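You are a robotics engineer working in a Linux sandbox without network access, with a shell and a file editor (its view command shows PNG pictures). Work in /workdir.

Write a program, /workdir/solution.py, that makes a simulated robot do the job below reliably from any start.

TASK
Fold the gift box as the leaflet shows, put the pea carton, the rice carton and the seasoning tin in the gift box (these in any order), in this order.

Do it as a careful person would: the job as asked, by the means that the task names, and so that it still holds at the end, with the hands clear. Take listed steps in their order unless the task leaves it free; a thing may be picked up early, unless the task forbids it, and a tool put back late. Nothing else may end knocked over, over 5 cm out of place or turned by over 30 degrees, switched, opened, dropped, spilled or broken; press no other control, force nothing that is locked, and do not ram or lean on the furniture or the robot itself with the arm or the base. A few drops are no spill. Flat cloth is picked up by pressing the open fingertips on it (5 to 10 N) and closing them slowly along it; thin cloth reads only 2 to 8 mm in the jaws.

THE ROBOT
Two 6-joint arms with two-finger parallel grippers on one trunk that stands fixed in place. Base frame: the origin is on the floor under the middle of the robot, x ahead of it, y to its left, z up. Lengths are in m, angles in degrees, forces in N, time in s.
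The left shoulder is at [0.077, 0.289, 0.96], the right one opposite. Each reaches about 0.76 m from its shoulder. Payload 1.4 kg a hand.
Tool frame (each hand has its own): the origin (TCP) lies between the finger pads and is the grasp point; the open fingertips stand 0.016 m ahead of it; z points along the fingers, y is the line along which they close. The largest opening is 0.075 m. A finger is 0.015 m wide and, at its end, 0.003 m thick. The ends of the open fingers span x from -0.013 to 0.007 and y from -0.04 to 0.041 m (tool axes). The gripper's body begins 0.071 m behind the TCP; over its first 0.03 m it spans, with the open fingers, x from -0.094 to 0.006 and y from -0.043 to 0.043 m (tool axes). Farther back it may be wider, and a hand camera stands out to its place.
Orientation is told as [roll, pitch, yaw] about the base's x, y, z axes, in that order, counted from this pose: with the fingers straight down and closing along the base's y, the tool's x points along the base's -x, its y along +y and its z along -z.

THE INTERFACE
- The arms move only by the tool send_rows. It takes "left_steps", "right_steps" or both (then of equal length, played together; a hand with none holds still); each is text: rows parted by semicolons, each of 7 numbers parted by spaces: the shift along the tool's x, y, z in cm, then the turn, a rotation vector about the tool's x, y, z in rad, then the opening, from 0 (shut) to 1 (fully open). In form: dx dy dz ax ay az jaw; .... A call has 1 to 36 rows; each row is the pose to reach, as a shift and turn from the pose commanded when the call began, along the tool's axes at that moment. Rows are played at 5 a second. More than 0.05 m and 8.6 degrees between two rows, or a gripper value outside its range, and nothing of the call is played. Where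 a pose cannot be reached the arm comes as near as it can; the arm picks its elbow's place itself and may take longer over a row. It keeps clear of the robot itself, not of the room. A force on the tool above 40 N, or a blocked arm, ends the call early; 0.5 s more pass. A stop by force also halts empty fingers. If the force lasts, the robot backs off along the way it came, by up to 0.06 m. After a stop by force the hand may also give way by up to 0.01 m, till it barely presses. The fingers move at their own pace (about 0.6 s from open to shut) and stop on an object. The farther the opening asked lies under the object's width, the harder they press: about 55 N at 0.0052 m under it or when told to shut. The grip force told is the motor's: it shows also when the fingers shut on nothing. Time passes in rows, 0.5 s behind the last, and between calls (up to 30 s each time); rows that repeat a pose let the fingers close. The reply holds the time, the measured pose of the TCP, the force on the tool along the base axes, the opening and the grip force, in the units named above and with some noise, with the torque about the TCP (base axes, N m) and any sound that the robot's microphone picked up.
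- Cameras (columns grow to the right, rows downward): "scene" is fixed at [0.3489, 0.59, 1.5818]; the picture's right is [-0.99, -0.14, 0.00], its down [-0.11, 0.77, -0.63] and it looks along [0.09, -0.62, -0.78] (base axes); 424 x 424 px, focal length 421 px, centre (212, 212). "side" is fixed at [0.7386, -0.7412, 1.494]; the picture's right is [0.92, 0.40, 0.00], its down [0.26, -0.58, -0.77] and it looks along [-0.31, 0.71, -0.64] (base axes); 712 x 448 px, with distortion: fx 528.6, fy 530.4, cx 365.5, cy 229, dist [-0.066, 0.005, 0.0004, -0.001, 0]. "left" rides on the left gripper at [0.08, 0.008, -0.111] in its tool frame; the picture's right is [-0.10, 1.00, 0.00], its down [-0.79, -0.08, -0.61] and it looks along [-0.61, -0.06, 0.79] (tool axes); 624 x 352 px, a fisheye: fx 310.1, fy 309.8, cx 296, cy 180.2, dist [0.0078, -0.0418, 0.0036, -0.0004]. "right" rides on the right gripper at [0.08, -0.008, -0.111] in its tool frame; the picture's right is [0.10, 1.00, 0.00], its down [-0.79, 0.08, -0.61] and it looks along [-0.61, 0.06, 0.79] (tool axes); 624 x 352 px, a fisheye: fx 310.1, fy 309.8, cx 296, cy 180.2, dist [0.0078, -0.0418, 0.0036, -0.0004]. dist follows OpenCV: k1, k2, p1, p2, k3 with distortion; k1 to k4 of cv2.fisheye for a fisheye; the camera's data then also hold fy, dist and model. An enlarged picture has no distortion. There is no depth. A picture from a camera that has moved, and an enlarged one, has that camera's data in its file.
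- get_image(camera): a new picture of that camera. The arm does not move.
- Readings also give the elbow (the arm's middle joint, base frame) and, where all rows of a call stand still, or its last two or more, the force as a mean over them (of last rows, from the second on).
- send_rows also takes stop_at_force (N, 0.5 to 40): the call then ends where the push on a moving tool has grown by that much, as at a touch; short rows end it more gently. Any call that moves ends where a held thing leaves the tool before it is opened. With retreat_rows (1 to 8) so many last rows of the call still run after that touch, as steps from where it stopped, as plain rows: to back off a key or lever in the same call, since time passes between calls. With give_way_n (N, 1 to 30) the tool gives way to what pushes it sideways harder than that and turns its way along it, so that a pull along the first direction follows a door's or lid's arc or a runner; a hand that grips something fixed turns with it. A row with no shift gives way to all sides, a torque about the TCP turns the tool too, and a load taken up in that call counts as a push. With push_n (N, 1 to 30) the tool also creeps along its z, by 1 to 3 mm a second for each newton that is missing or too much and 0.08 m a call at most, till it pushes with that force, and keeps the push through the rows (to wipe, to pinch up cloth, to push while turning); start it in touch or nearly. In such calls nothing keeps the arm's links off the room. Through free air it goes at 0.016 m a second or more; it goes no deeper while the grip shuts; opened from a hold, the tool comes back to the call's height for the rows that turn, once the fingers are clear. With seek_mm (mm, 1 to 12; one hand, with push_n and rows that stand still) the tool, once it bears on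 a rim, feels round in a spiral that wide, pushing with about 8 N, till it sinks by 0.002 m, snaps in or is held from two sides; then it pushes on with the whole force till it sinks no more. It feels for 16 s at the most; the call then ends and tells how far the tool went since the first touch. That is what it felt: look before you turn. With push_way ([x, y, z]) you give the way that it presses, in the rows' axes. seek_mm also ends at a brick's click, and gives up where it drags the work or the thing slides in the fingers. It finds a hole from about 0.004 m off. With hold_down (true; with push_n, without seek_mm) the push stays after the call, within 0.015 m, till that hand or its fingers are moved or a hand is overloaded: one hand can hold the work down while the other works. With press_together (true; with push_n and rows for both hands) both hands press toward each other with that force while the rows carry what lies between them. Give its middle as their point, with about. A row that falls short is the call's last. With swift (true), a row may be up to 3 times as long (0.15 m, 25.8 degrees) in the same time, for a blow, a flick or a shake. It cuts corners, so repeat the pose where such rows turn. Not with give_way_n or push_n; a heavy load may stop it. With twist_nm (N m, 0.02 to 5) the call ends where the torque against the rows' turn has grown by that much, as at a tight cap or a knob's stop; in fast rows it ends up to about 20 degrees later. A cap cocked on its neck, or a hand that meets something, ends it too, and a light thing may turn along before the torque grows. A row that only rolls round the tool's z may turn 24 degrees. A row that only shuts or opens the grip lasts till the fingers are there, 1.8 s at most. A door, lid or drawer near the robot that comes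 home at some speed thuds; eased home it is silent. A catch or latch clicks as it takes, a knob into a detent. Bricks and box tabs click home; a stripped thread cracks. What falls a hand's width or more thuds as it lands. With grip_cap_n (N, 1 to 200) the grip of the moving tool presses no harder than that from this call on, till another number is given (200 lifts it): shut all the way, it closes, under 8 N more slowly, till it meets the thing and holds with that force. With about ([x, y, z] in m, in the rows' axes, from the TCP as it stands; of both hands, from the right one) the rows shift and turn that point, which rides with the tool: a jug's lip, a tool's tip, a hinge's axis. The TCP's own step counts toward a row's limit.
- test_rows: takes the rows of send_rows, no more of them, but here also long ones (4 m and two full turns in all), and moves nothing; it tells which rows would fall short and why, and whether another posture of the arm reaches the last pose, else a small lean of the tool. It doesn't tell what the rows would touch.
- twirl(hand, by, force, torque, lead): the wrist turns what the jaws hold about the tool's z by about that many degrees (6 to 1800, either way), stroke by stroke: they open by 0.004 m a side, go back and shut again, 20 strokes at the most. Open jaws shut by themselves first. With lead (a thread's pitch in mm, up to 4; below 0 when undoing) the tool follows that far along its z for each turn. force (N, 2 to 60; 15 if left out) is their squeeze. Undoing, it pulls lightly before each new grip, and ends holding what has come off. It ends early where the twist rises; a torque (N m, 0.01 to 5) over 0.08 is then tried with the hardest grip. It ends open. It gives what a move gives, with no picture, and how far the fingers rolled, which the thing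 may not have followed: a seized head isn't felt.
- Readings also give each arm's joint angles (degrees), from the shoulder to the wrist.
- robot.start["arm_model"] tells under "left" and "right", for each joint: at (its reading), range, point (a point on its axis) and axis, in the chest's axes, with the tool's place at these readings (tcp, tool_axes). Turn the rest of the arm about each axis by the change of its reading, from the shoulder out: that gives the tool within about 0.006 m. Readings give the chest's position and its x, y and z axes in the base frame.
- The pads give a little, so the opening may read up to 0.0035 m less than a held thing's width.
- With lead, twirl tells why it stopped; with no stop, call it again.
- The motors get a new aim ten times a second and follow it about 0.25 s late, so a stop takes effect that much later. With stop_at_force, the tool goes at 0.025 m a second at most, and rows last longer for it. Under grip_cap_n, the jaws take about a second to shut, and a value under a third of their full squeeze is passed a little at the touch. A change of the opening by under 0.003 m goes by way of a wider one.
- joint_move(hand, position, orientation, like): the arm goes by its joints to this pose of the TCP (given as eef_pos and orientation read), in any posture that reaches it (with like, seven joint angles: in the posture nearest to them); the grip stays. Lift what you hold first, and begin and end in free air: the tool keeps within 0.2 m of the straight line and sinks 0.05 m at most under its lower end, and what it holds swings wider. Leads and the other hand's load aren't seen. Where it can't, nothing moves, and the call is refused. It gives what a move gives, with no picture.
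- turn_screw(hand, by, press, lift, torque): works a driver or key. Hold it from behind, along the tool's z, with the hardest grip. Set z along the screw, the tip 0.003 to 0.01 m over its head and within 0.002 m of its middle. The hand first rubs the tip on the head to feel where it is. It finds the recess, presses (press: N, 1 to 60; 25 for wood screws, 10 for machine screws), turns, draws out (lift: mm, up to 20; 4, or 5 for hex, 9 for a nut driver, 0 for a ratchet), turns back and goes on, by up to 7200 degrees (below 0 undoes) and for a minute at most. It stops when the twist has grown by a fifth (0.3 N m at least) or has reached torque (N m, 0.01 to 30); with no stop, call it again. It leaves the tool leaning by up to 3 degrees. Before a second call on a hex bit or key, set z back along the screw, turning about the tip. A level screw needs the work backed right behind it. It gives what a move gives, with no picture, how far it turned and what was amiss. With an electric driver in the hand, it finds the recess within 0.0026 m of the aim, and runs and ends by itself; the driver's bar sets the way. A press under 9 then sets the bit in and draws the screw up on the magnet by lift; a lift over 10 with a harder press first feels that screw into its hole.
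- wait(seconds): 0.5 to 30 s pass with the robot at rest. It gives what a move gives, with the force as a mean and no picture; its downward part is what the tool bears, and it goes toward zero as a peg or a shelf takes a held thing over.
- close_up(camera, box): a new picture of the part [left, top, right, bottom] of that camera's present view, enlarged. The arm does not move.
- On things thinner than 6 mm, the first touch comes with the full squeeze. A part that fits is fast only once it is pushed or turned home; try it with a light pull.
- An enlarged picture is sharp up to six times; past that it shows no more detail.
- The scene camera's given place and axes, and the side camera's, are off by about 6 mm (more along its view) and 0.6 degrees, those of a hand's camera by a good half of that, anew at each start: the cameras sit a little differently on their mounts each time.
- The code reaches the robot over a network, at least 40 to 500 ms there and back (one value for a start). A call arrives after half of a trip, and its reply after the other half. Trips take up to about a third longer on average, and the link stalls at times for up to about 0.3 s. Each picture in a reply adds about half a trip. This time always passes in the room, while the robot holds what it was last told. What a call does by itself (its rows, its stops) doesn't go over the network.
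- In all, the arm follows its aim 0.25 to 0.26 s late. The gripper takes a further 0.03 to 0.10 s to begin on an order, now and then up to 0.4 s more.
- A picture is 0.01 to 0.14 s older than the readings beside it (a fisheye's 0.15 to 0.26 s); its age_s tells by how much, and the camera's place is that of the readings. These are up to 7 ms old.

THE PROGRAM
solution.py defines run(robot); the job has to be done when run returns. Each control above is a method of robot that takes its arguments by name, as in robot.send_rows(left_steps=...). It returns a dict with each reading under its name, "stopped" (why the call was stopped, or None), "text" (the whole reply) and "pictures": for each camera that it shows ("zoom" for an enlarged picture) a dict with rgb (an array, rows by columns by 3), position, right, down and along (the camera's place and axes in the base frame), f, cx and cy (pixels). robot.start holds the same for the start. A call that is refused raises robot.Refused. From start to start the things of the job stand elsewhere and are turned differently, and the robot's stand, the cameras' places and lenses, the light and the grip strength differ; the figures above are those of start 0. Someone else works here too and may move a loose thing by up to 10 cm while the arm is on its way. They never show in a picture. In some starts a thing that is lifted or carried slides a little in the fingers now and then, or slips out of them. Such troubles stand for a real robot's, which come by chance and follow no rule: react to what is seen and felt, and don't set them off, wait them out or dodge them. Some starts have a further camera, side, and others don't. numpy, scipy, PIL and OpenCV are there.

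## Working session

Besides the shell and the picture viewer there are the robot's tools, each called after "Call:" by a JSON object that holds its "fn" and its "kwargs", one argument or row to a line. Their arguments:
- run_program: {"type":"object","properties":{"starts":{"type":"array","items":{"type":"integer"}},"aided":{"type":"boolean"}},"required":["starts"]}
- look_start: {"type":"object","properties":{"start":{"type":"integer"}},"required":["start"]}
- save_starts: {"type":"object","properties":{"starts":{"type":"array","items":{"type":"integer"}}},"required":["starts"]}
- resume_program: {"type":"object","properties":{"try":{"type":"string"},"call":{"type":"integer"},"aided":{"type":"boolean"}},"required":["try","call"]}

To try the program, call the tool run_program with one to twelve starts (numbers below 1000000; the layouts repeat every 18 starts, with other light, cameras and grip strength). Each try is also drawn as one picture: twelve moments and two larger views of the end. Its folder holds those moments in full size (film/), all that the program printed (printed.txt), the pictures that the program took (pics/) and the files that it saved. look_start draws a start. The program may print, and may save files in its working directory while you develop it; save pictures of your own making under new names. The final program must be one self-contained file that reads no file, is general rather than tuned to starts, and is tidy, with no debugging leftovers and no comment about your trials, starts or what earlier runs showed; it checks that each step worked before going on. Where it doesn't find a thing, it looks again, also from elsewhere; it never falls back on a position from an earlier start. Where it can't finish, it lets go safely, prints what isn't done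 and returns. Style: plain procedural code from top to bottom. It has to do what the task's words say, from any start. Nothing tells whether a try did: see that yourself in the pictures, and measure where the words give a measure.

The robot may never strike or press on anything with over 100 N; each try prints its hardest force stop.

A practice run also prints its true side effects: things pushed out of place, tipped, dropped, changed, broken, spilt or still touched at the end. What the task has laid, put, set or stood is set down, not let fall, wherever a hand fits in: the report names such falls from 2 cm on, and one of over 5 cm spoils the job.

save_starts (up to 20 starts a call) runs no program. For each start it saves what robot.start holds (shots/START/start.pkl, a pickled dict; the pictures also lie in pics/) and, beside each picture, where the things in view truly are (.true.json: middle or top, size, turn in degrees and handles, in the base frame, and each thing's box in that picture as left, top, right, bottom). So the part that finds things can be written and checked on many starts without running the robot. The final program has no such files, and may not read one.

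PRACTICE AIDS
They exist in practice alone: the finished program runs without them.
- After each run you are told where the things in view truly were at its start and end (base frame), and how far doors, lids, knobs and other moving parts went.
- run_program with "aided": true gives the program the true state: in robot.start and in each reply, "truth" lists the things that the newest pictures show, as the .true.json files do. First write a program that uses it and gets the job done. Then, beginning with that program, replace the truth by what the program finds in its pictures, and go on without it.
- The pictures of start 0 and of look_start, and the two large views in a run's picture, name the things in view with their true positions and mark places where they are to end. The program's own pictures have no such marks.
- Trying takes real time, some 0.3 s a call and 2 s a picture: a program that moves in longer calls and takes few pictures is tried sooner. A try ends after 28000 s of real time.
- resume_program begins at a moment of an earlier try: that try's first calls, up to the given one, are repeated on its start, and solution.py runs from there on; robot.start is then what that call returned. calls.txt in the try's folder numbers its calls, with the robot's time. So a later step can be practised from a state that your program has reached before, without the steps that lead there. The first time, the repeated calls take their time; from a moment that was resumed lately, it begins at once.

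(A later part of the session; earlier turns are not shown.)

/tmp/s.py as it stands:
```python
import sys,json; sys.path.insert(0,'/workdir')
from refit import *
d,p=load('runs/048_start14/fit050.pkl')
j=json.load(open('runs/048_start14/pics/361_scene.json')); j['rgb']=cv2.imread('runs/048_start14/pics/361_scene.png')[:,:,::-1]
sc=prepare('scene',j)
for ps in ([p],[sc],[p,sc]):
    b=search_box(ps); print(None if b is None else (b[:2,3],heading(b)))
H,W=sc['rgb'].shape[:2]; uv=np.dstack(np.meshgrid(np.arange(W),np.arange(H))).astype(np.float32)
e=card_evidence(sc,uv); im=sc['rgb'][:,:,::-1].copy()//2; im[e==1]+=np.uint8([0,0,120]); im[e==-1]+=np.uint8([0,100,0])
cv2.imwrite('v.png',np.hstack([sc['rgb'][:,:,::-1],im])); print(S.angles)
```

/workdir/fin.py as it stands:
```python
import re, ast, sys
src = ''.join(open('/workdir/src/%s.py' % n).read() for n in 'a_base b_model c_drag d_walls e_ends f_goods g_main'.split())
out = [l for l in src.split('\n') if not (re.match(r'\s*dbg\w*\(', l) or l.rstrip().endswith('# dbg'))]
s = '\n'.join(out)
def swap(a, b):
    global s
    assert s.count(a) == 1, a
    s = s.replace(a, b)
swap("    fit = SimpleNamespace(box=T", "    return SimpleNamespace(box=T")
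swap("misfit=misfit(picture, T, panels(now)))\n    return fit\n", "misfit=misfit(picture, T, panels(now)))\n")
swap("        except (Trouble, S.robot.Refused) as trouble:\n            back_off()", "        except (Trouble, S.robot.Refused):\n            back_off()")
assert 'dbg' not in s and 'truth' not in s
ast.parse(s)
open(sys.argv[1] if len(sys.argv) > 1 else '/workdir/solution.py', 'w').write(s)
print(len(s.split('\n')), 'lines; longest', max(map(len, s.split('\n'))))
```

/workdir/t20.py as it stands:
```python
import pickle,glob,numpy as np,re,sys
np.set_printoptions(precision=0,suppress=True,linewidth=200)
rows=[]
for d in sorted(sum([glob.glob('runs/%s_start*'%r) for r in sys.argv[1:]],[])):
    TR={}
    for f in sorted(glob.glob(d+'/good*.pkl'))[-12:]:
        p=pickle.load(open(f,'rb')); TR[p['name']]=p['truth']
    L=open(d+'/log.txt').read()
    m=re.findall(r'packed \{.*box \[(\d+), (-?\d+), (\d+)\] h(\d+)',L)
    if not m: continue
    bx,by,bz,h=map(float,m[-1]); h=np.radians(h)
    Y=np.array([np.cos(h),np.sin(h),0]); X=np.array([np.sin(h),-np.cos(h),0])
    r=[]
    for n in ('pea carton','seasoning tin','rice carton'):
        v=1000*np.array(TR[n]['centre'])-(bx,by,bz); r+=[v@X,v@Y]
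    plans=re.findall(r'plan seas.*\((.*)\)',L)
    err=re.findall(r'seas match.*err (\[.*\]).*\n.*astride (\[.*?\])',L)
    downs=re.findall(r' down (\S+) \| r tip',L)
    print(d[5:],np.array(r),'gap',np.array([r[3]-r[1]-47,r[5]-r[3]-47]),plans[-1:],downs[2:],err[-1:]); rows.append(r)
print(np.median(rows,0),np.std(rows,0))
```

```bash
cd /workdir; python3 t20.py 073; for s in 63 83 57 51 64 71; do echo $s; grep -E "gap at| down .* r tip|TROUBLE|!!.*(thud|slip|left the)" runs/073_start$s/log.txt | cut -c1-100 | tail -5; done; python3 fin.py && cp solution.py final_074.py && diff final_070.py final_074.py; python3 -m pyflakes solution.py 2>&1 | head
```

```text
073_start51 [ -5. -70.  -2.  -4.   7.  66.] gap [19. 23.] ['135, 90, 0, -30'] ['-4.4'] [('[  4.1   8.9 -12.4]', '[-4.1 -0.  10. ]')]
073_start57 [ -1. -70.  -4.   0.   1.  70.] gap [24. 22.] ['90, 90, 0, -20'] ['-7.7'] [('[  4.2   3.8 -14.4]', '[-3.9 -0.  10.9]')]
073_start63 [  2. -64. -10.   7.   4.  73.] gap [24. 20.] ['90, 90, 0, -20'] ['-10.6'] [('[ 10.1  -0.1 -18.4]', '[-2.5 -0.  10.4]')]
073_start64 [ -9. -72.  -4.  -3.  -8.  64.] gap [22. 20.] ['90, 90, 0, -10'] ['-7.5'] [('[  4.8   5.1 -15.5]', '[-5.6 -0.   9.5]')]
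073_start71 [  2. -69.  -5.  -3.   4.  66.] gap [19. 22.] ['90, 90, 0, -10'] ['-9.5'] [('[  7.4   5.4 -13.2]', '[-3.8  0.   9.8]')]
073_start83 [  1. -68.  -3.   0.  -1.  68.] gap [21. 20.] ['90, 90, 0, -20'] ['5.8'] [('[  5.7   4.8 -11.5]', '[-2.5  0.  10.3]')]
[  0. -70.  -4.  -1.   2.  67.] [4. 2. 2. 4. 5. 3.]
63
   !! ['stopped in row 6 (left hand): the held thing left the tool; the commanded pose is now the me
 668 down -8.1 | r tip [  0.9 -57.7  12.1] lean -0.1 F [-1. -1. -1.] o43.7 g42 | box [342, 83, 741] 
 695 down -4.5 | r tip [-0.7 59.2 14.8] lean 0.0 F [-1. -0.  3.] o44.2 g38 | box [342, 83, 741] h146
 718 gap at 5.0
 737 down -10.6 | r tip [1.3 5.3 8.3] lean 0.0 F [-1.  0.  0.] o46.8 g43 | box [344, 81, 741] h145 t
83
   !! ['stopped in row 6 (left hand): the held thing left the tool; the commanded pose is now the me
 711 down -8.4 | r tip [  0.5 -57.   11.5] lean -0.0 F [ 0.  1. -1.] o43.7 g41 | box [351, 74, 741] 
 742 down -3.8 | r tip [-2.1 58.3 15.3] lean -0.1 F [-1.  0.  2.] o43.7 g42 | box [351, 74, 741] h14
 768 gap at 0.8
 791 down 5.8 | r tip [ 3.1  0.8 24.6] lean 0.1 F [-0.  0.  7.] o47.9 g44 | box [351, 74, 741] h145 
57
 588 down -5.7 | r tip [ -1.5 -57.8  13.9] lean -0.0 F [-0. -0. -2.] o43.7 g44 | box [351, 132, 741]
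 612 down -5.3 | r tip [ 1.1 59.7 14.8] lean 0.2 F [ 1. -0. -0.] o43.7 g44 | box [351, 132, 741] h14
 633 gap at 1.2
 651 down -7.7 | r tip [ 0.8  2.2 11.3] lean 0.1 F [ 1. -0.  1.] o47.3 g44 | box [351, 133, 741] h14
51
   !! ['stopped in row 8 (left hand): the held thing left the tool; the commanded pose is now the me
 629 down -7.3 | r tip [  1.2 -58.3  12.6] lean -0.1 F [ 3.  1. -1.] o43.7 g40 | box [353, 172, 741]
 656 down -0.8 | r tip [ 2.9 59.7 17. ] lean 0.1 F [-1. -0.  2.] o43.7 g42 | box [353, 172, 741] h14
 678 gap at -1.2
 697 down -4.4 | r tip [ 4.8 -1.1 13.4] lean 0.0 F [ 1. -0.  0.] o47.6 g40 | box [353, 172, 741] h14
64
 663 down -3.1 | r tip [ -0.8 -57.3  16.3] lean 0.0 F [ 1. -1.  3.] o43.7 g40 | box [411, 86, 741] h
 692 down -5.6 | r tip [-6.1 59.6 13.9] lean 0.2 F [-1.  0.  3.] o44.1 g40 | box [411, 86, 741] h149
 716 gap at 1.7
 737 down -7.5 | r tip [-2.2  2.7 10.1] lean -0.0 F [-0. -1.  0.] o47.5 g40 | box [411, 86, 741] h14
71
 614 down -7.2 | r tip [ -1.8 -57.5  11.1] lean 0.3 F [-2.  0. -0.] o43.8 g45 | box [344, 94, 741] h
 641 down -2.0 | r tip [ 1.2 57.8 16.5] lean 0.0 F [-0.  0.  2.] o44.0 g45 | box [344, 94, 741] h150
 663 gap at -0.3
 683 down -9.5 | r tip [-1.1 -0.9  8.8] lean -0.1 F [0. 1. 1.] o47.0 g45 | box [343, 94, 741] h150 t
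1477 lines; longest 122
655c655
<     S.gains, S.goods = {}, {}
---
>     S.gains, S.goods, S.slots = {}, {}, dict(SLOTS)
657c657
<     S.holding = S.curled = S.squeezed = S.folded = False
---
>     S.holding = S.curled = S.squeezed = S.folded = S.parted = False
1252c1252
<     return S.box @ shift(0, SLOTS[name], CARD + TALL / 2)
---
>     return S.box @ shift(0, S.slots[name], CARD + TALL / 2)
1266,1273c1266,1269
<     if name == TIN:     # the fingers go down best across the box, clear of the cartons
<         takes, square, skews, leans = range(0, 360, 45), 0, (0, 15, -15, 30, -30), [0]
<     else:
<         takes, square, skews, leans = (90, 270), 90, [0], (0, 8, -8, 16, -16, 24, -24)
<     sets = {(skew, pitch): easiest(slot(name), (square + skew, square + skew + 180), 0, pitch)
<             for skew in skews for pitch in (0, -10, 10, -20, 20, -30, -40)}
<     for lean, skew, pitch in sorted([(lean, *way) for lean in leans for way in sets if sets[way][0] > 6],
<                                     key=lambda way: np.abs(way) @ (2, 2, 1)):
---
>     takes, leans = (range(0, 360, 45), [0]) if name == TIN else ((90, 270), (0, 8, -8, 16, -16, 24, -24))
>     sets = {pitch: easiest(slot(name), (90, 270), 0, pitch) for pitch in (0, -10, 10, -20, 20, -30, -40)}
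>     for lean, pitch in sorted([(lean, pitch) for lean in leans for pitch in sets if sets[pitch][0] > 6],
>                               key=lambda way: np.abs(way) @ (2, 1)):
1276c1272
<             return closing, sets[skew, pitch][1], lean, pitch
---
>             return closing, sets[pitch][1], lean, pitch
1331,1332c1327,1328
< def view_box(distance=190, along=0):
<     """Measure the box with the right hand pointing at its middle from above."""
---
> def over_box(distance, along=0):
>     """A spot this far from inside the box, and the axes with which the right hand points there, closing along it."""
1335a1332,1335
>     return spot(R), R
> 
> 
> def view_box(distance=190, along=0):
1337c1337,1354
<     sight('right', spot(R), R)
---
>     sight('right', *over_box(distance, along))
> 
> 
> def part_cartons():
>     """Make room for the tin by opening the jaws between the cartons. Tells whether they opened down there."""
>     hand = 'right'
>     spot, R = over_box(-5)
>     travel(hand, pose(hand, spot + UP * 70, R))
>     arrive(hand, pose(hand, spot + UP * 45, R), jaw=4)
>     move(hand, shift(z=-45) @ S.aim[hand], step=10, rest=1)
>     if apply(in_box(hand), TIP)[2] < spot[2] + 12:
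>         move(hand, *[S.aim[hand]] * 6, jaw=np.linspace(30, 74, 6), rest=1)
>     parted, gap = opening(hand) > 60, apply(actual(hand), TIP)
>     spread(hand, 0.8 * S.jaw[hand])
>     rise(hand, 100)
>     view_box()          # the box may slide along with a carton; the gap stays where the hand was
>     S.slots[TIN] = np.clip(apply(inv(S.box), gap)[1], -15, 15)
>     return parted
1343a1361,1362
>     if name == TIN and not S.parted:
>         S.parted = part_cartons()
1349c1368
<             toward_camera = axes(closing)[:, 0] * (75 if name == TIN else 35)
---
>             toward_camera = axes(closing)[:, 0] * 35
python3.13: No module named pyflakes
```

Call:
{"fn": "run_program", "kwargs": {
  "starts": [99,100,101,102,103,104,105,106,107,108]
}}

```text
start 99: the program ran to its end; ended at 920 s after 473 calls; force stops 0; side effects: none; picture: runs/074_start99/film.png
truly, at the start (base frame, m): gift box middle [0.386, 0.311, 0.741], turned 68.0 degrees; pea carton middle [0.518, -0.198, 0.772], turned 111.0 degrees; gift box inside top [0.382, 0.313, 0.743], turned 68.0 degrees; rice carton middle [0.596, -0.167, 0.772], turned 111.0 degrees; seasoning tin middle [0.599, -0.291, 0.772], turned 21.0 degrees; gift box left outer wall middle [0.333, 0.182, 0.741], turned to 0.0 degrees (shut 90.0, open 0.0); gift box left wall top middle [0.321, 0.154, 0.741], turned to 0.0 degrees (shut 90.0, open 0.0); gift box left inner wall middle [0.31, 0.127, 0.741], turned to 0.0 degrees (shut 90.0, open 0.0); gift box left front ear middle [0.42, 0.145, 0.741], turned to 0.0 degrees (shut 90.0, open 0.0); gift box left back ear middle [0.245, 0.217, 0.741], turned to 0.0 degrees (shut 90.0, open 0.0); gift box front wall middle [0.474, 0.275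, 0.741], turned to 0.0 degrees (shut 90.0, open 0.0); gift box back wall middle [0.298, 0.348, 0.741], turned to 0.0 degrees (shut 90.0, open 0.0); gift box right outer wall middle [0.44, 0.441, 0.741], turned to 0.0 degrees (shut 90.0, open 0.0); gift box right front ear middle [0.527, 0.405, 0.741], turned to 0.0 degrees (shut 90.0, open 0.0); leaflet middle [0.692, 0.163, 0.873], turned -89.0 degrees; gift box right back ear middle [0.353, 0.477, 0.741], turned to 0.0 degrees (shut 90.0, open 0.0)
truly, at the end (base frame, m): gift box middle [0.347, 0.08, 0.741], turned -33.0 degrees; pea carton middle [0.399, 0.043, 0.765], turned -122.0 degrees; gift box inside top [0.349, 0.083, 0.743], turned -33.0 degrees; rice carton middle [0.291, 0.122, 0.765], turned -124.0 degrees; seasoning tin middle [0.343, 0.079, 0.765], turned 79.0 degrees; gift box left back ear middle [0.276, 0.172, 0.767], turned to 89.6 degrees (shut 90.0, open 0.0); gift box left wall top middle [0.255, 0.14, 0.795], turned to 87.1 degrees (shut 90.0, open 0.0); maple board middle [0.575, -0.227, 0.745], turned 21.0 degrees; gift box back wall middle [0.385, 0.137, 0.768], turned to 90.2 degrees (shut 90.0, open 0.0); gift box left outer wall middle [0.252, 0.142, 0.768], turned to 89.5 degrees (shut 90.0, open 0.0); gift box left inner wall middle [0.258, 0.138, 0.769], turned to 92.1 degrees (shut 90.0, open 0.0); gift box right front ear middle [0.418, -0.013, 0.767], turned to 89.6 degrees (shut 90.0, open 0.0); gift box front wall middle [0.309, 0.022, 0.768], turned to 90.1 degrees (shut 90.0, open 0.0); gift box right wall top middle [0.439, 0.019, 0.795], turned to 87.3 degrees (shut 90.0, open 0.0); gift box left front ear middle [0.234, 0.108, 0.767], turned to 89.6 degrees (shut 90.0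, open 0.0); gift box right outer wall middle [0.442, 0.018, 0.768], turned to 89.5 degrees (shut 90.0, open 0.0)
truly, parts that move: gift box left outer wall turns from 90 (shut) to 0 (open) degrees: 0 at the start, -0.3 to 90.6 on the way, 89.5 at the end; gift box left wall top turns from 90 (shut) to 0 (open) degrees: 0 at the start, -0.1 to 99.3 on the way, 87.1 at the end; gift box left inner wall turns from 90 (shut) to 0 (open) degrees: 0 at the start, 0 to 110.4 on the way, 92.1 at the end; gift box left front ear turns from 90 (shut) to 0 (open) degrees: 0 at the start, -55 to 147 on the way, 89.6 at the end; gift box left back ear turns from 90 (shut) to 0 (open) degrees: 0 at the start, -5.5 to 154.4 on the way, 89.6 at the end; gift box front wall turns from 90 (shut) to 0 (open) degrees: 0 at the start, -0.2 to 155.4 on the way, 90.1 at the end; gift box back wall turns from 90 (shut) to 0 (open) degrees: 0 at the start, 0 to 138.5 on the way, 90.2 at the end; gift box right outer wall turns from 90 (shut) to 0 (open) degrees: 0 at the start, 0 to 90.6 on the way, 89.5 at the end

start 100: the program ran to its end; ended at 747 s after 435 calls; force stops 0; side effects: none; picture: runs/074_start100/film.png
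truly, at the start (base frame, m): gift box middle [0.432, 0.185, 0.741], turned -105.0 degrees; pea carton middle [0.536, -0.172, 0.772], turned -31.0 degrees; gift box inside top [0.436, 0.184, 0.743], turned -105.0 degrees; rice carton middle [0.492, -0.244, 0.772], turned -31.0 degrees; seasoning tin middle [0.415, -0.148, 0.772], turned -121.0 degrees; gift box right front ear middle [0.304, 0.074, 0.741], turned to 0.0 degrees (shut 90.0, open 0.0); gift box front wall middle [0.34, 0.21, 0.741], turned to 0.0 degrees (shut 90.0, open 0.0); gift box right outer wall middle [0.396, 0.05, 0.741], turned to 0.0 degrees (shut 90.0, open 0.0); gift box right wall top middle [0.388, 0.021, 0.741], turned to 0.0 degrees (shut 90.0, open 0.0); gift box right inner wall middle [0.38, -0.007, 0.741], turned to 0.0 degrees (shut 90.0, open 0.0); gift box right back ear middle [0.487, 0.025, 0.741], turned to 0.0 degrees (shut 90.0, open 0.0); gift box back wall middle [0.524, 0.16, 0.741], turned to 0.0 degrees (shut 90.0, open 0.0); gift box left front ear middle [0.377, 0.346, 0.741], turned to 0.0 degrees (shut 90.0, open 0.0); gift box left outer wall middle [0.468, 0.321, 0.741], turned to 0.0 degrees (shut 90.0, open 0.0); gift box left wall top middle [0.476, 0.349, 0.741], turned to 0.0 degrees (shut 90.0, open 0.0); gift box left back ear middle [0.56, 0.297, 0.741], turned to 0.0 degrees (shut 90.0, open 0.0)
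truly, at the end (base frame, m): gift box middle [0.41, 0.088, 0.741], turned 149.0 degrees; pea carton middle [0.475, 0.043, 0.765], turned 64.0 degrees; gift box inside top [0.408, 0.084, 0.743], turned 149.0 degrees; rice carton middle [0.353, 0.115, 0.765], turned 58.0 degrees; seasoning tin middle [0.41, 0.081, 0.765], turned -72.0 degrees; maple board middle [0.473, -0.183, 0.745], turned -121.0 degrees; gift box right front ear middle [0.335, 0.177, 0.767], turned to 89.6 degrees (shut 90.0, open 0.0); gift box right wall top middle [0.315, 0.144, 0.795], turned to 86.7 degrees (shut 90.0, open 0.0); gift box right outer wall middle [0.312, 0.145, 0.768], turned to 89.5 degrees (shut 90.0, open 0.0); gift box right inner wall middle [0.318, 0.142, 0.769], turned to 92.5 degrees (shut 90.0, open 0.0); gift box front wall middle [0.445, 0.148, 0.768], turned to 89.0 degrees (shut 90.0, open 0.0); gift box back wall middle [0.375, 0.028, 0.768], turned to 90.0 degrees (shut 90.0, open 0.0); gift box left back ear middle [0.485, -0.001, 0.767], turned to 89.6 degrees (shut 90.0, open 0.0); gift box left wall top middle [0.505, 0.032, 0.795], turned to 86.4 degrees (shut 90.0, open 0.0); gift box left inner wall middle [0.501, 0.034, 0.769], turned to 92.9 degrees (shut 90.0, open 0.0); gift box left outer wall middle [0.508, 0.03, 0.768], turned to 89.5 degrees (shut 90.0, open 0.0)
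truly, parts that move: gift box right front ear turns from 90 (shut) to 0 (open) degrees: 0 at the start, -9.5 to 148.6 on the way, 89.6 at the end; gift box front wall turns from 90 (shut) to 0 (open) degrees: 0 at the start, 0 to 140.9 on the way, 89 at the end; gift box right outer wall turns from 90 (shut) to 0 (open) degrees: 0 at the start, -1.9 to 90.6 on the way, 89.5 at the end; gift box right wall top turns from 90 (shut) to 0 (open) degrees: 0 at the start, -0.1 to 99.4 on the way, 86.7 at the end; gift box right inner wall turns from 90 (shut) to 0 (open) degrees: 0 at the start, 0 to 104 on the way, 92.5 at the end; gift box right back ear turns from 90 (shut) to 0 (open) degrees: 0 at the start, -50.4 to 143.6 on the way, 89.6 at the end; gift box back wall turns from 90 (shut) to 0 (open) degrees: 0 at the start, 0 to 154 on the way, 90 at the end; gift box left front ear turns from 90 (shut) to 0 (open) degrees: 0 at the start, -9.5 to 149.8 on the way, 89.6 at the end

start 101: the program ran to its end; ended at 731 s after 474 calls; force stops 3, the hardest at 40 N; side effects: none; picture: runs/074_start101/film.png
truly, at the start (base frame, m): gift box middle [0.455, 0.202, 0.741], turned -99.0 degrees; pea carton middle [0.445, -0.312, 0.772], turned 178.0 degrees; gift box inside top [0.459, 0.201, 0.743], turned -99.0 degrees; rice carton middle [0.448, -0.228, 0.772], turned 178.0 degrees; seasoning tin middle [0.562, -0.274, 0.772], turned 88.0 degrees; gift box right front ear middle [0.34, 0.077, 0.741], turned to 0.0 degrees (shut 90.0, open 0.0); gift box front wall middle [0.36, 0.216, 0.741], turned to 0.0 degrees (shut 90.0, open 0.0); gift box right outer wall middle [0.433, 0.063, 0.741], turned to 0.0 degrees (shut 90.0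, open 0.0); gift box right wall top middle [0.429, 0.034, 0.741], turned to 0.0 degrees (shut 90.0, open 0.0); gift box right inner wall middle [0.424, 0.005, 0.741], turned to 0.0 degrees (shut 90.0, open 0.0); gift box right back ear middle [0.527, 0.048, 0.741], turned to 0.0 degrees (shut 90.0, open 0.0); gift box left front ear middle [0.383, 0.355, 0.741], turned to 0.0 degrees (shut 90.0, open 0.0); gift box back wall middle [0.549, 0.187, 0.741], turned to 0.0 degrees (shut 90.0, open 0.0); gift box left outer wall middle [0.476, 0.34, 0.741], turned to 0.0 degrees (shut 90.0, open 0.0); gift box left wall top middle [0.48, 0.37, 0.741], turned to 0.0 degrees (shut 90.0, open 0.0); gift box left inner wall middle [0.485, 0.399, 0.741], turned to 0.0 degrees (shut 90.0, open 0.0)
truly, at the end (base frame, m): gift box middle [0.344, 0.079, 0.741], turned 146.0 degrees; pea carton middle [0.402, 0.034, 0.765], turned -126.0 degrees; gift box inside top [0.341, 0.076, 0.743], turned 146.0 degrees; rice carton middle [0.295, 0.114, 0.765], turned -124.0 degrees; seasoning tin middle [0.347, 0.068, 0.765], turned 152.0 degrees; maple board middle [0.494, -0.272, 0.745], turned 88.0 degrees; gift box right front ear middle [0.274, 0.173, 0.767], turned to 89.6 degrees (shut 90.0, open 0.0); gift box right wall top middle [0.253, 0.141, 0.795], turned to 89.1 degrees (shut 90.0, open 0.0); gift box left back ear middle [0.413, -0.015, 0.768], turned to 89.6 degrees (shut 90.0, open 0.0); gift box right outer wall middle [0.25, 0.143, 0.768], turned to 89.5 degrees (shut 90.0, open 0.0); gift box front wall middle [0.383, 0.136, 0.768], turned to 90.5 degrees (shut 90.0, open 0.0); gift box right inner wall middle [0.256, 0.139, 0.769], turned to 90.1 degrees (shut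 90.0, open 0.0); gift box left wall top middle [0.435, 0.017, 0.795], turned to 89.6 degrees (shut 90.0, open 0.0); gift box back wall middle [0.304, 0.021, 0.768], turned to 88.4 degrees (shut 90.0, open 0.0); gift box left outer wall middle [0.437, 0.015, 0.768], turned to 89.5 degrees (shut 90.0, open 0.0); gift box left inner wall middle [0.432, 0.019, 0.768], turned to 89.6 degrees (shut 90.0, open 0.0)
truly, parts that move: gift box right front ear turns from 90 (shut) to 0 (open) degrees: 0 at the start, -4.9 to 156.6 on the way, 89.6 at the end; gift box front wall turns from 90 (shut) to 0 (open) degrees: 0 at the start, 0 to 138.1 on the way, 90.5 at the end; gift box right outer wall turns from 90 (shut) to 0 (open) degrees: 0 at the start, -2 to 90.7 on the way, 89.5 at the end; gift box right wall top turns from 90 (shut) to 0 (open) degrees: 0 at the start, -0.2 to 99 on the way, 89.1 at the end; gift box right inner wall turns from 90 (shut) to 0 (open) degrees: 0 at the start, -0.1 to 110.9 on the way, 90.1 at the end; gift box right back ear turns from 90 (shut) to 0 (open) degrees: 0 at the start, -72.2 to 147.6 on the way, 89.6 at the end; gift box left front ear turns from 90 (shut) to 0 (open) degrees: 0 at the start, -4.9 to 149.4 on the way, 89.6 at the end; gift box back wall turns from 90 (shut) to 0 (open) degrees: 0 at the start, 0 to 160.9 on the way, 88.4 at the end

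start 102: the program ran to its end; ended at 737 s after 527 calls; force stops 0; side effects: none; picture: runs/074_start102/film.png
truly, at the start (base frame, m): gift box middle [0.493, 0.263, 0.741], turned -70.0 degrees; pea carton middle [0.513, -0.199, 0.772], turned -61.0 degrees; gift box inside top [0.497, 0.264, 0.743], turned -70.0 degrees; rice carton middle [0.439, -0.24, 0.772], turned -61.0 degrees; seasoning tin middle [0.419, -0.118, 0.772], turned -151.0 degrees; gift box front wall middle [0.403, 0.231, 0.741], turned to 0.0 degrees (shut 90.0, open 0.0); gift box right front ear middle [0.451, 0.099, 0.741], turned to 0.0 degrees (shut 90.0, open 0.0); maple board middle [0.453, -0.178, 0.745], turned -151.0 degrees; gift box left front ear middle [0.357, 0.364, 0.741], turned to 0.0 degrees (shut 90.0, open 0.0); gift box right outer wall middle [0.54, 0.131, 0.741], turned to 0.0 degrees (shut 90.0, open 0.0); gift box right wall top middle [0.55, 0.103, 0.741], turned to 0.0 degrees (shut 90.0, open 0.0); gift box left outer wall middle [0.446, 0.395, 0.741], turned to 0.0 degrees (shut 90.0, open 0.0); gift box right inner wall middle [0.56, 0.075, 0.741], turned to 0.0 degrees (shut 90.0, open 0.0); gift box left wall top middle [0.436, 0.423, 0.741], turned to 0.0 degrees (shut 90.0, open 0.0); gift box back wall middle [0.583, 0.295, 0.741], turned to 0.0 degrees (shut 90.0, open 0.0); gift box left inner wall middle [0.426, 0.451, 0.741], turned to 0.0 degrees (shut 90.0, open 0.0)
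truly, at the end (base frame, m): gift box middle [0.394, 0.112, 0.741], turned -36.0 degrees; pea carton middle [0.447, 0.07, 0.765], turned 51.0 degrees; gift box inside top [0.396, 0.116, 0.743], turned -36.0 degrees; rice carton middle [0.337, 0.15, 0.765], turned 51.0 degrees; seasoning tin middle [0.389, 0.106, 0.765], turned -114.0 degrees; maple board middle [0.453, -0.178, 0.745], turned -151.0 degrees; gift box left back ear middle [0.328, 0.209, 0.768], turned to 89.6 degrees (shut 90.0, open 0.0); gift box left wall top middle [0.304, 0.177, 0.795], turned to 89.1 degrees (shut 90.0, open 0.0); gift box left outer wall middle [0.302, 0.179, 0.768], turned to 89.5 degrees (shut 90.0, open 0.0); gift box left inner wall middle [0.307, 0.175, 0.769], turned to 90.2 degrees (shut 90.0, open 0.0); gift box back wall middle [0.435, 0.17, 0.768], turned to 86.8 degrees (shut 90.0, open 0.0); gift box left front ear middle [0.282, 0.146, 0.766], turned to 89.6 degrees (shut 90.0, open 0.0); gift box right front ear middle [0.461, 0.017, 0.766], turned to 89.6 degrees (shut 90.0, open 0.0); gift box front wall middle [0.353, 0.057, 0.768], turned to 90.7 degrees (shut 90.0, open 0.0); gift box right wall top middle [0.483, 0.048, 0.795], turned to 88.5 degrees (shut 90.0, open 0.0); gift box right outer wall middle [0.486, 0.046, 0.768], turned to 89.5 degrees (shut 90.0, open 0.0)
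truly, parts that move: gift box front wall turns from 90 (shut) to 0 (open) degrees: 0 at the start, 0 to 160.7 on the way, 90.7 at the end; gift box right front ear turns from 90 (shut) to 0 (open) degrees: 0 at the start, -71.4 to 151.9 on the way, 89.6 at the end; gift box left front ear turns from 90 (shut) to 0 (open) degrees: 0 at the start, -71.4 to 144.4 on the way, 89.6 at the end; gift box right outer wall turns from 90 (shut) to 0 (open) degrees: 0 at the start, 0 to 90.5 on the way, 89.5 at the end; gift box right wall top turns from 90 (shut) to 0 (open) degrees: 0 at the start, 0 to 99.4 on the way, 88.5 at the end; gift box left outer wall turns from 90 (shut) to 0 (open) degrees: 0 at the start, -1.7 to 90.5 on the way, 89.5 at the end; gift box right inner wall turns from 90 (shut) to 0 (open) degrees: 0 at the start, 0 to 108.3 on the way, 90.8 at the end; gift box left wall top turns from 90 (shut) to 0 (open) degrees: 0 at the start, 0 to 99.1 on the way, 89.1 at the end

start 103: the program ran to its end; ended at 791 s after 522 calls; force stops 0; side effects: none; picture: runs/074_start103/film.png
truly, at the start (base frame, m): gift box middle [0.354, 0.178, 0.741], turned -82.0 degrees; pea carton middle [0.576, -0.327, 0.772], turned -66.0 degrees; gift box inside top [0.358, 0.178, 0.743], turned -82.0 degrees; rice carton middle [0.5, -0.362, 0.772], turned -66.0 degrees; seasoning tin middle [0.49, -0.239, 0.772], turned -156.0 degrees; gift box right front ear middle [0.28, 0.025, 0.741], turned to 0.0 degrees (shut 90.0, open 0.0); gift box right outer wall middle [0.374, 0.039, 0.741], turned to 0.0 degrees (shut 90.0, open 0.0); gift box front wall middle [0.26, 0.165, 0.741], turned to 0.0 degrees (shut 90.0, open 0.0);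 gift box right wall top middle [0.378, 0.009, 0.741], turned to 0.0 degrees (shut 90.0, open 0.0); gift box right inner wall middle [0.382, -0.02, 0.741], turned to 0.0 degrees (shut 90.0, open 0.0); gift box right back ear middle [0.467, 0.051, 0.741], turned to 0.0 degrees (shut 90.0, open 0.0); gift box back wall middle [0.449, 0.191, 0.741], turned to 0.0 degrees (shut 90.0, open 0.0); gift box left front ear middle [0.242, 0.304, 0.741], turned to 0.0 degrees (shut 90.0, open 0.0); gift box left outer wall middle [0.335, 0.316, 0.741], turned to 0.0 degrees (shut 90.0, open 0.0); gift box left wall top middle [0.331, 0.346, 0.741], turned to 0.0 degrees (shut 90.0, open 0.0); gift box left back ear middle [0.429, 0.33, 0.741], turned to 0.0 degrees (shut 90.0, open 0.0)
truly, at the end (base frame, m): gift box middle [0.351, 0.075, 0.741], turned -35.0 degrees; pea carton middle [0.406, 0.032, 0.765], turned 50.0 degrees; gift box inside top [0.353, 0.079, 0.743], turned -35.0 degrees; rice carton middle [0.294, 0.121, 0.765], turned 54.0 degrees; seasoning tin middle [0.348, 0.072, 0.765], turned -102.0 degrees; maple board middle [0.518, -0.301, 0.745], turned -156.0 degrees; gift box left back ear middle [0.283, 0.171, 0.768], turned to 89.6 degrees (shut 90.0, open 0.0); gift box left wall top middle [0.261, 0.139, 0.795], turned to 87.4 degrees (shut 90.0, open 0.0); gift box left outer wall middle [0.258, 0.141, 0.768], turned to 89.5 degrees (shut 90.0, open 0.0); gift box right front ear middle [0.419, -0.019, 0.767], turned to 89.6 degrees (shut 90.0, open 0.0); gift box left inner wall middle [0.264, 0.137, 0.769], turned to 91.8 degrees (shut 90.0, open 0.0); gift box back wall middle [0.391, 0.133, 0.768], turned to 87.4 degrees (shut 90.0, open 0.0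); gift box right wall top middle [0.441, 0.012, 0.795], turned to 89.1 degrees (shut 90.0, open 0.0); gift box front wall middle [0.311, 0.019, 0.768], turned to 90.3 degrees (shut 90.0, open 0.0); gift box right outer wall middle [0.443, 0.01, 0.768], turned to 89.5 degrees (shut 90.0, open 0.0); gift box right inner wall middle [0.438, 0.014, 0.769], turned to 90.1 degrees (shut 90.0, open 0.0)
truly, parts that move: gift box right front ear turns from 90 (shut) to 0 (open) degrees: 0 at the start, -47.5 to 154.1 on the way, 89.6 at the end; gift box right outer wall turns from 90 (shut) to 0 (open) degrees: 0 at the start, 0 to 90.6 on the way, 89.5 at the end; gift box front wall turns from 90 (shut) to 0 (open) degrees: 0 at the start, 0 to 151 on the way, 90.3 at the end; gift box right wall top turns from 90 (shut) to 0 (open) degrees: 0 at the start, -0.1 to 99.5 on the way, 89.1 at the end; gift box right inner wall turns from 90 (shut) to 0 (open) degrees: 0 at the start, -0.1 to 110.6 on the way, 90.1 at the end; gift box right back ear turns from 90 (shut) to 0 (open) degrees: 0 at the start, -6.7 to 148.5 on the way, 89.6 at the end; gift box back wall turns from 90 (shut) to 0 (open) degrees: 0 at the start, 0 to 139.5 on the way, 87.4 at the end; gift box left front ear turns from 90 (shut) to 0 (open) degrees: 0 at the start, -41.4 to 147.5 on the way, 89.6 at the end

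start 104: the program ran to its end; ended at 664 s after 448 calls; force stops 0; side effects: none; picture: runs/074_start104/film.png
truly, at the start (base frame, m): gift box middle [0.41, 0.142, 0.741], turned -94.0 degrees; pea carton middle [0.53, -0.313, 0.772], turned -153.0 degrees; gift box inside top [0.414, 0.142, 0.743], turned -94.0 degrees; rice carton middle [0.492, -0.238, 0.772], turned -153.0 degrees; seasoning tin middle [0.615, -0.223, 0.772], turned 117.0 degrees; gift box front wall middle [0.314, 0.149, 0.741], turned to 0.0 degrees (shut 90.0, open 0.0); gift box right front ear middle [0.306, 0.008, 0.741], turned to 0.0 degrees (shut 90.0, open 0.0); gift box right outer wall middle [0.401, 0.003, 0.741], turned to 0.0 degrees (shut 90.0, open 0.0); gift box right wall top middle [0.399, -0.027, 0.741], turned to 0.0 degrees (shut 90.0, open 0.0); gift box right inner wall middle [0.397, -0.056, 0.741], turned to 0.0 degrees (shut 90.0, open 0.0); gift box back wall middle [0.505, 0.136, 0.741], turned to 0.0 degrees (shut 90.0, open 0.0); gift box left front ear middle [0.325, 0.289, 0.741], turned to 0.0 degrees (shut 90.0, open 0.0); gift box right back ear middle [0.495, -0.004, 0.741], turned to 0.0 degrees (shut 90.0, open 0.0); gift box left outer wall middle [0.419, 0.282, 0.741], turned to 0.0 degrees (shut 90.0, open 0.0); gift box left wall top middle [0.421, 0.312, 0.741], turned to 0.0 degrees (shut 90.0, open 0.0); gift box left back ear middle [0.513, 0.277, 0.741], turned to 0.0 degrees (shut 90.0, open 0.0)
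truly, at the end (base frame, m): gift box middle [0.345, 0.08, 0.741], turned 143.0 degrees; pea carton middle [0.406, 0.032, 0.765], turned -133.0 degrees; gift box inside top [0.343, 0.076, 0.743], turned 143.0 degrees; rice carton middle [0.299, 0.123, 0.765], turned -131.0 degrees; seasoning tin middle [0.352, 0.076, 0.765], turned 147.0 degrees; maple board middle [0.554, -0.254, 0.745], turned 117.0 degrees; gift box right front ear middle [0.279, 0.176, 0.766], turned to 89.6 degrees (shut 90.0, open 0.0); gift box right wall top middle [0.257, 0.145, 0.795], turned to 88.4 degrees (shut 90.0, open 0.0); gift box right outer wall middle [0.254, 0.147, 0.768], turned to 89.5 degrees (shut 90.0, open 0.0); gift box right inner wall middle [0.26, 0.143, 0.769], turned to 90.8 degrees (shut 90.0, open 0.0); gift box left back ear middle [0.41, -0.018, 0.768], turned to 89.6 degrees (shut 90.0, open 0.0); gift box front wall middle [0.386, 0.134, 0.768], turned to 91.4 degrees (shut 90.0, open 0.0); gift box left wall top middle [0.433, 0.014, 0.795], turned to 88.2 degrees (shut 90.0, open 0.0); gift box back wall middle [0.303, 0.023, 0.768], turned to 87.9 degrees (shut 90.0, open 0.0); gift box right back ear middle [0.233, 0.114, 0.768], turned to 89.6 degrees (shut 90.0, open 0.0); gift box left outer wall middle [0.436, 0.012, 0.768], turned to 89.5 degrees (shut 90.0, open 0.0)
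truly, parts that move: gift box front wall turns from 90 (shut) to 0 (open) degrees: 0 at the start, 0 to 137 on the way, 91.4 at the end; gift box right front ear turns from 90 (shut) to 0 (open) degrees: 0 at the start, -3.2 to 154.4 on the way, 89.6 at the end; gift box right outer wall turns from 90 (shut) to 0 (open) degrees: 0 at the start, -0.5 to 90.5 on the way, 89.5 at the end; gift box right wall top turns from 90 (shut) to 0 (open) degrees: 0 at the start, 0 to 99.4 on the way, 88.4 at the end; gift box right inner wall turns from 90 (shut) to 0 (open) degrees: 0 at the start, 0 to 108 on the way, 90.8 at the end; gift box back wall turns from 90 (shut) to 0 (open) degrees: 0 at the start, -0.1 to 159.4 on the way, 87.9 at the end; gift box left front ear turns from 90 (shut) to 0 (open) degrees: 0 at the start, -3.2 to 160.5 on the way, 89.6 at the end; gift box right back ear turns from 90 (shut) to 0 (open) degrees: 0 at the start, -67.7 to 147.2 on the way, 89.6 at the end

start 105: the program ran to its end; ended at 716 s after 483 calls; force stops 0; side effects: none; picture: runs/074_start105/film.png
truly, at the start (base frame, m): gift box middle [0.433, 0.376, 0.741], turned -113.0 degrees; pea carton middle [0.482, -0.123, 0.772], turned -132.0 degrees; gift box inside top [0.436, 0.375, 0.743], turned -113.0 degrees; rice carton middle [0.42, -0.067, 0.772], turned -132.0 degrees; seasoning tin middle [0.528, -0.008, 0.772], turned 138.0 degrees; gift box right front ear middle [0.29, 0.285, 0.741], turned to 0.0 degrees (shut 90.0, open 0.0); gift box right outer wall middle [0.377, 0.248, 0.741], turned to 0.0 degrees (shut 90.0, open 0.0); gift box right wall top middle [0.365, 0.221, 0.741], turned to 0.0 degrees (shut 90.0, open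 0.0); gift box front wall middle [0.345, 0.415, 0.741], turned to 0.0 degrees (shut 90.0, open 0.0); gift box right inner wall middle [0.354, 0.194, 0.741], turned to 0.0 degrees (shut 90.0, open 0.0); gift box right back ear middle [0.463, 0.21, 0.741], turned to 0.0 degrees (shut 90.0, open 0.0); gift box back wall middle [0.521, 0.338, 0.741], turned to 0.0 degrees (shut 90.0, open 0.0); gift box left front ear middle [0.402, 0.543, 0.741], turned to 0.0 degrees (shut 90.0, open 0.0); gift box left outer wall middle [0.488, 0.505, 0.741], turned to 0.0 degrees (shut 90.0, open 0.0); gift box left wall top middle [0.5, 0.532, 0.741], turned to 0.0 degrees (shut 90.0, open 0.0); gift box left back ear middle [0.575, 0.468, 0.741], turned to 0.0 degrees (shut 90.0, open 0.0)
truly, at the end (base frame, m): gift box middle [0.35, 0.154, 0.741], turned 148.0 degrees; pea carton middle [0.407, 0.116, 0.765], turned -119.0 degrees; gift box inside top [0.348, 0.15, 0.743], turned 148.0 degrees; rice carton middle [0.299, 0.192, 0.765], turned -125.0 degrees; seasoning tin middle [0.351, 0.146, 0.765], turned -178.0 degrees; gift box right front ear middle [0.277, 0.244, 0.766], turned to 89.6 degrees (shut 90.0, open 0.0); gift box right wall top middle [0.257, 0.212, 0.795], turned to 86.9 degrees (shut 90.0, open 0.0); gift box front wall middle [0.387, 0.212, 0.768], turned to 91.3 degrees (shut 90.0, open 0.0); gift box right outer wall middle [0.254, 0.214, 0.768], turned to 89.5 degrees (shut 90.0, open 0.0); gift box right inner wall middle [0.26, 0.21, 0.769], turned to 92.4 degrees (shut 90.0, open 0.0); gift box right back ear middle [0.236, 0.178, 0.768], turned to 89.6 degrees (shut 90.0, open 0.0); maple board middle [0.483, -0.059, 0.745], turned 138.0 degrees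; gift box left front ear middle [0.464, 0.128, 0.766], turned to 89.6 degrees (shut 90.0, open 0.0); gift box back wall middle [0.313, 0.094, 0.768], turned to 86.8 degrees (shut 90.0, open 0.0); gift box left wall top middle [0.444, 0.096, 0.795], turned to 87.5 degrees (shut 90.0, open 0.0); gift box left inner wall middle [0.441, 0.098, 0.769], turned to 91.7 degrees (shut 90.0, open 0.0)
truly, parts that move: gift box right front ear turns from 90 (shut) to 0 (open) degrees: 0 at the start, -2.7 to 152.3 on the way, 89.6 at the end; gift box right outer wall turns from 90 (shut) to 0 (open) degrees: 0 at the start, -1.9 to 90.5 on the way, 89.5 at the end; gift box right wall top turns from 90 (shut) to 0 (open) degrees: 0 at the start, -0.1 to 99.4 on the way, 86.9 at the end; gift box front wall turns from 90 (shut) to 0 (open) degrees: 0 at the start, 0 to 136.6 on the way, 91.3 at the end; gift box right inner wall turns from 90 (shut) to 0 (open) degrees: 0 at the start, 0 to 112.5 on the way, 92.4 at the end; gift box right back ear turns from 90 (shut) to 0 (open) degrees: 0 at the start, -65.6 to 145.1 on the way, 89.6 at the end; gift box back wall turns from 90 (shut) to 0 (open) degrees: 0 at the start, 0 to 158.7 on the way, 86.8 at the end; gift box left front ear turns from 90 (shut) to 0 (open) degrees: 0 at the start, -2.7 to 150.7 on the way, 89.6 at the end

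start 106: the program ran to its end; ended at 842 s after 503 calls; force stops 0; side effects: none; picture: runs/074_start106/film.png
truly, at the start (base frame, m): gift box middle [0.3, 0.203, 0.741], turned -109.0 degrees; pea carton middle [0.536, -0.197, 0.772], turned -79.0 degrees; gift box inside top [0.304, 0.201, 0.743], turned -109.0 degrees; rice carton middle [0.453, -0.213, 0.772], turned -79.0 degrees; seasoning tin middle [0.473, -0.091, 0.772], turned -169.0 degrees; gift box right outer wall middle [0.254, 0.07, 0.741], turned to 0.0 degrees (shut 90.0, open 0.0); gift box back wall middle [0.391, 0.171, 0.741], turned to 0.0 degrees (shut 90.0, open 0.0); gift box right back ear middle [0.343, 0.039, 0.741], turned to 0.0 degrees (shut 90.0, open 0.0); gift box right wall top middle [0.244, 0.042, 0.741], turned to 0.0 degrees (shut 90.0, open 0.0); maple board middle [0.486, -0.158, 0.745], turned -169.0 degrees; gift box right inner wall middle [0.234, 0.015, 0.741], turned to 0.0 degrees (shut 90.0, open 0.0); gift box front wall middle [0.21, 0.234, 0.741], turned to 0.0 degrees (shut 90.0, open 0.0); gift box right front ear middle [0.165, 0.101, 0.741], turned to 0.0 degrees (shut 90.0, open 0.0); gift box left outer wall middle [0.347, 0.335, 0.741], turned to 0.0 degrees (shut 90.0, open 0.0); gift box left back ear middle [0.436, 0.304, 0.741], turned to 0.0 degrees (shut 90.0, open 0.0); gift box left wall top middle [0.357, 0.363, 0.741], turned to 0.0 degrees (shut 90.0, open 0.0)
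truly, at the end (base frame, m): gift box middle [0.346, 0.102, 0.741], turned 147.0 degrees; pea carton middle [0.405, 0.063, 0.765], turned -122.0 degrees; gift box inside top [0.344, 0.099, 0.743], turned 147.0 degrees; rice carton middle [0.289, 0.143, 0.765], turned -126.0 degrees; seasoning tin middle [0.347, 0.1, 0.765], turned -109.0 degrees; gift box right front ear middle [0.275, 0.195, 0.767], turned to 89.6 degrees (shut 90.0, open 0.0); maple board middle [0.486, -0.158, 0.745], turned -169.0 degrees; gift box right wall top middle [0.254, 0.163, 0.795], turned to 87.5 degrees (shut 90.0, open 0.0); gift box front wall middle [0.384, 0.161, 0.768], turned to 89.0 degrees (shut 90.0, open 0.0); gift box right outer wall middle [0.251, 0.164, 0.768], turned to 89.5 degrees (shut 90.0, open 0.0); gift box right inner wall middle [0.257, 0.16, 0.769], turned to 91.7 degrees (shut 90.0, open 0.0); gift box right back ear middle [0.233, 0.13, 0.767], turned to 89.6 degrees (shut 90.0, open 0.0); leaflet middle [0.651, 0.262, 0.873], turned -95.0 degrees; gift box left back ear middle [0.418, 0.01, 0.767], turned to 89.6 degrees (shut 90.0, open 0.0); gift box back wall middle [0.309, 0.045, 0.768], turned to 90.0 degrees (shut 90.0, open 0.0); gift box left wall top middle [0.439, 0.042, 0.795], turned to 87.0 degrees (shut 90.0, open 0.0)
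truly, parts that move: gift box right outer wall turns from 90 (shut) to 0 (open) degrees: 0 at the start, 0 to 90.6 on the way, 89.5 at the end; gift box back wall turns from 90 (shut) to 0 (open) degrees: 0 at the start, -0.1 to 152 on the way, 90 at the end; gift box right back ear turns from 90 (shut) to 0 (open) degrees: 0 at the start, -42.1 to 145.9 on the way, 89.6 at the end; gift box right wall top turns from 90 (shut) to 0 (open) degrees: 0 at the start, 0 to 99.8 on the way, 87.5 at the end; gift box right inner wall turns from 90 (shut) to 0 (open) degrees: 0 at the start, 0 to 110.1 on the way, 91.7 at the end; gift box front wall turns from 90 (shut) to 0 (open) degrees: 0 at the start, 0 to 140.1 on the way, 89 at the end; gift box right front ear turns from 90 (shut) to 0 (open) degrees: 0 at the start, -7.8 to 152.6 on the way, 89.6 at the end; gift box left outer wall turns from 90 (shut) to 0 (open) degrees: 0 at the start, 0 to 90.6 on the way, 89.5 at the end

start 107: the program ran to its end; ended at 818 s after 477 calls; force stops 0; side effects: none; picture: runs/074_start107/film.png
truly, at the start (base frame, m): gift box middle [0.411, 0.215, 0.741], turned -118.0 degrees; pea carton middle [0.328, -0.114, 0.772], turned 72.0 degrees; gift box inside top [0.414, 0.213, 0.743], turned -118.0 degrees; rice carton middle [0.408, -0.14, 0.772], turned 72.0 degrees; seasoning tin middle [0.332, -0.237, 0.772], turned -18.0 degrees; maple board middle [0.353, -0.172, 0.745], turned -18.0 degrees; gift box front wall middle [0.326, 0.259, 0.741], turned to 0.0 degrees (shut 90.0, open 0.0); gift box right front ear middle [0.262, 0.134, 0.741], turned to 0.0 degrees (shut 90.0, open 0.0); gift box right outer wall middle [0.346, 0.091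, 0.741], turned to 0.0 degrees (shut 90.0, open 0.0); gift box right wall top middle [0.332, 0.064, 0.741], turned to 0.0 degrees (shut 90.0, open 0.0); gift box right inner wall middle [0.318, 0.038, 0.741], turned to 0.0 degrees (shut 90.0, open 0.0); gift box back wall middle [0.496, 0.17, 0.741], turned to 0.0 degrees (shut 90.0, open 0.0); gift box right back ear middle [0.429, 0.046, 0.741], turned to 0.0 degrees (shut 90.0, open 0.0); gift box left front ear middle [0.393, 0.383, 0.741], turned to 0.0 degrees (shut 90.0, open 0.0); gift box left outer wall middle [0.476, 0.339, 0.741], turned to 0.0 degrees (shut 90.0, open 0.0); gift box left wall top middle [0.49, 0.365, 0.741], turned to 0.0 degrees (shut 90.0, open 0.0)
truly, at the end (base frame, m): gift box middle [0.348, 0.087, 0.741], turned 150.0 degrees; pea carton middle [0.41, 0.056, 0.765], turned 62.0 degrees; gift box inside top [0.346, 0.084, 0.743], turned 150.0 degrees; rice carton middle [0.289, 0.13, 0.765], turned 60.0 degrees; seasoning tin middle [0.345, 0.078, 0.765], turned 58.0 degrees; maple board middle [0.353, -0.172, 0.745], turned -18.0 degrees; gift box right front ear middle [0.271, 0.175, 0.767], turned to 89.6 degrees (shut 90.0, open 0.0); gift box right wall top middle [0.252, 0.142, 0.795], turned to 88.7 degrees (shut 90.0, open 0.0); gift box front wall middle [0.382, 0.147, 0.768], turned to 89.6 degrees (shut 90.0, open 0.0); gift box right outer wall middle [0.249, 0.143, 0.768], turned to 89.5 degrees (shut 90.0, open 0.0); gift box right inner wall middle [0.255, 0.14, 0.769], turned to 90.6 degrees (shut 90.0, open 0.0); gift box left back ear middle [0.424, -0.001, 0.768], turned to 89.6 degrees (shut 90.0, open 0.0); gift box back wall middle [0.313, 0.027, 0.768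], turned to 88.7 degrees (shut 90.0, open 0.0); gift box right back ear middle [0.233, 0.108, 0.768], turned to 89.6 degrees (shut 90.0, open 0.0); gift box left wall top middle [0.444, 0.033, 0.795], turned to 87.3 degrees (shut 90.0, open 0.0); gift box left outer wall middle [0.446, 0.031, 0.768], turned to 89.5 degrees (shut 90.0, open 0.0)
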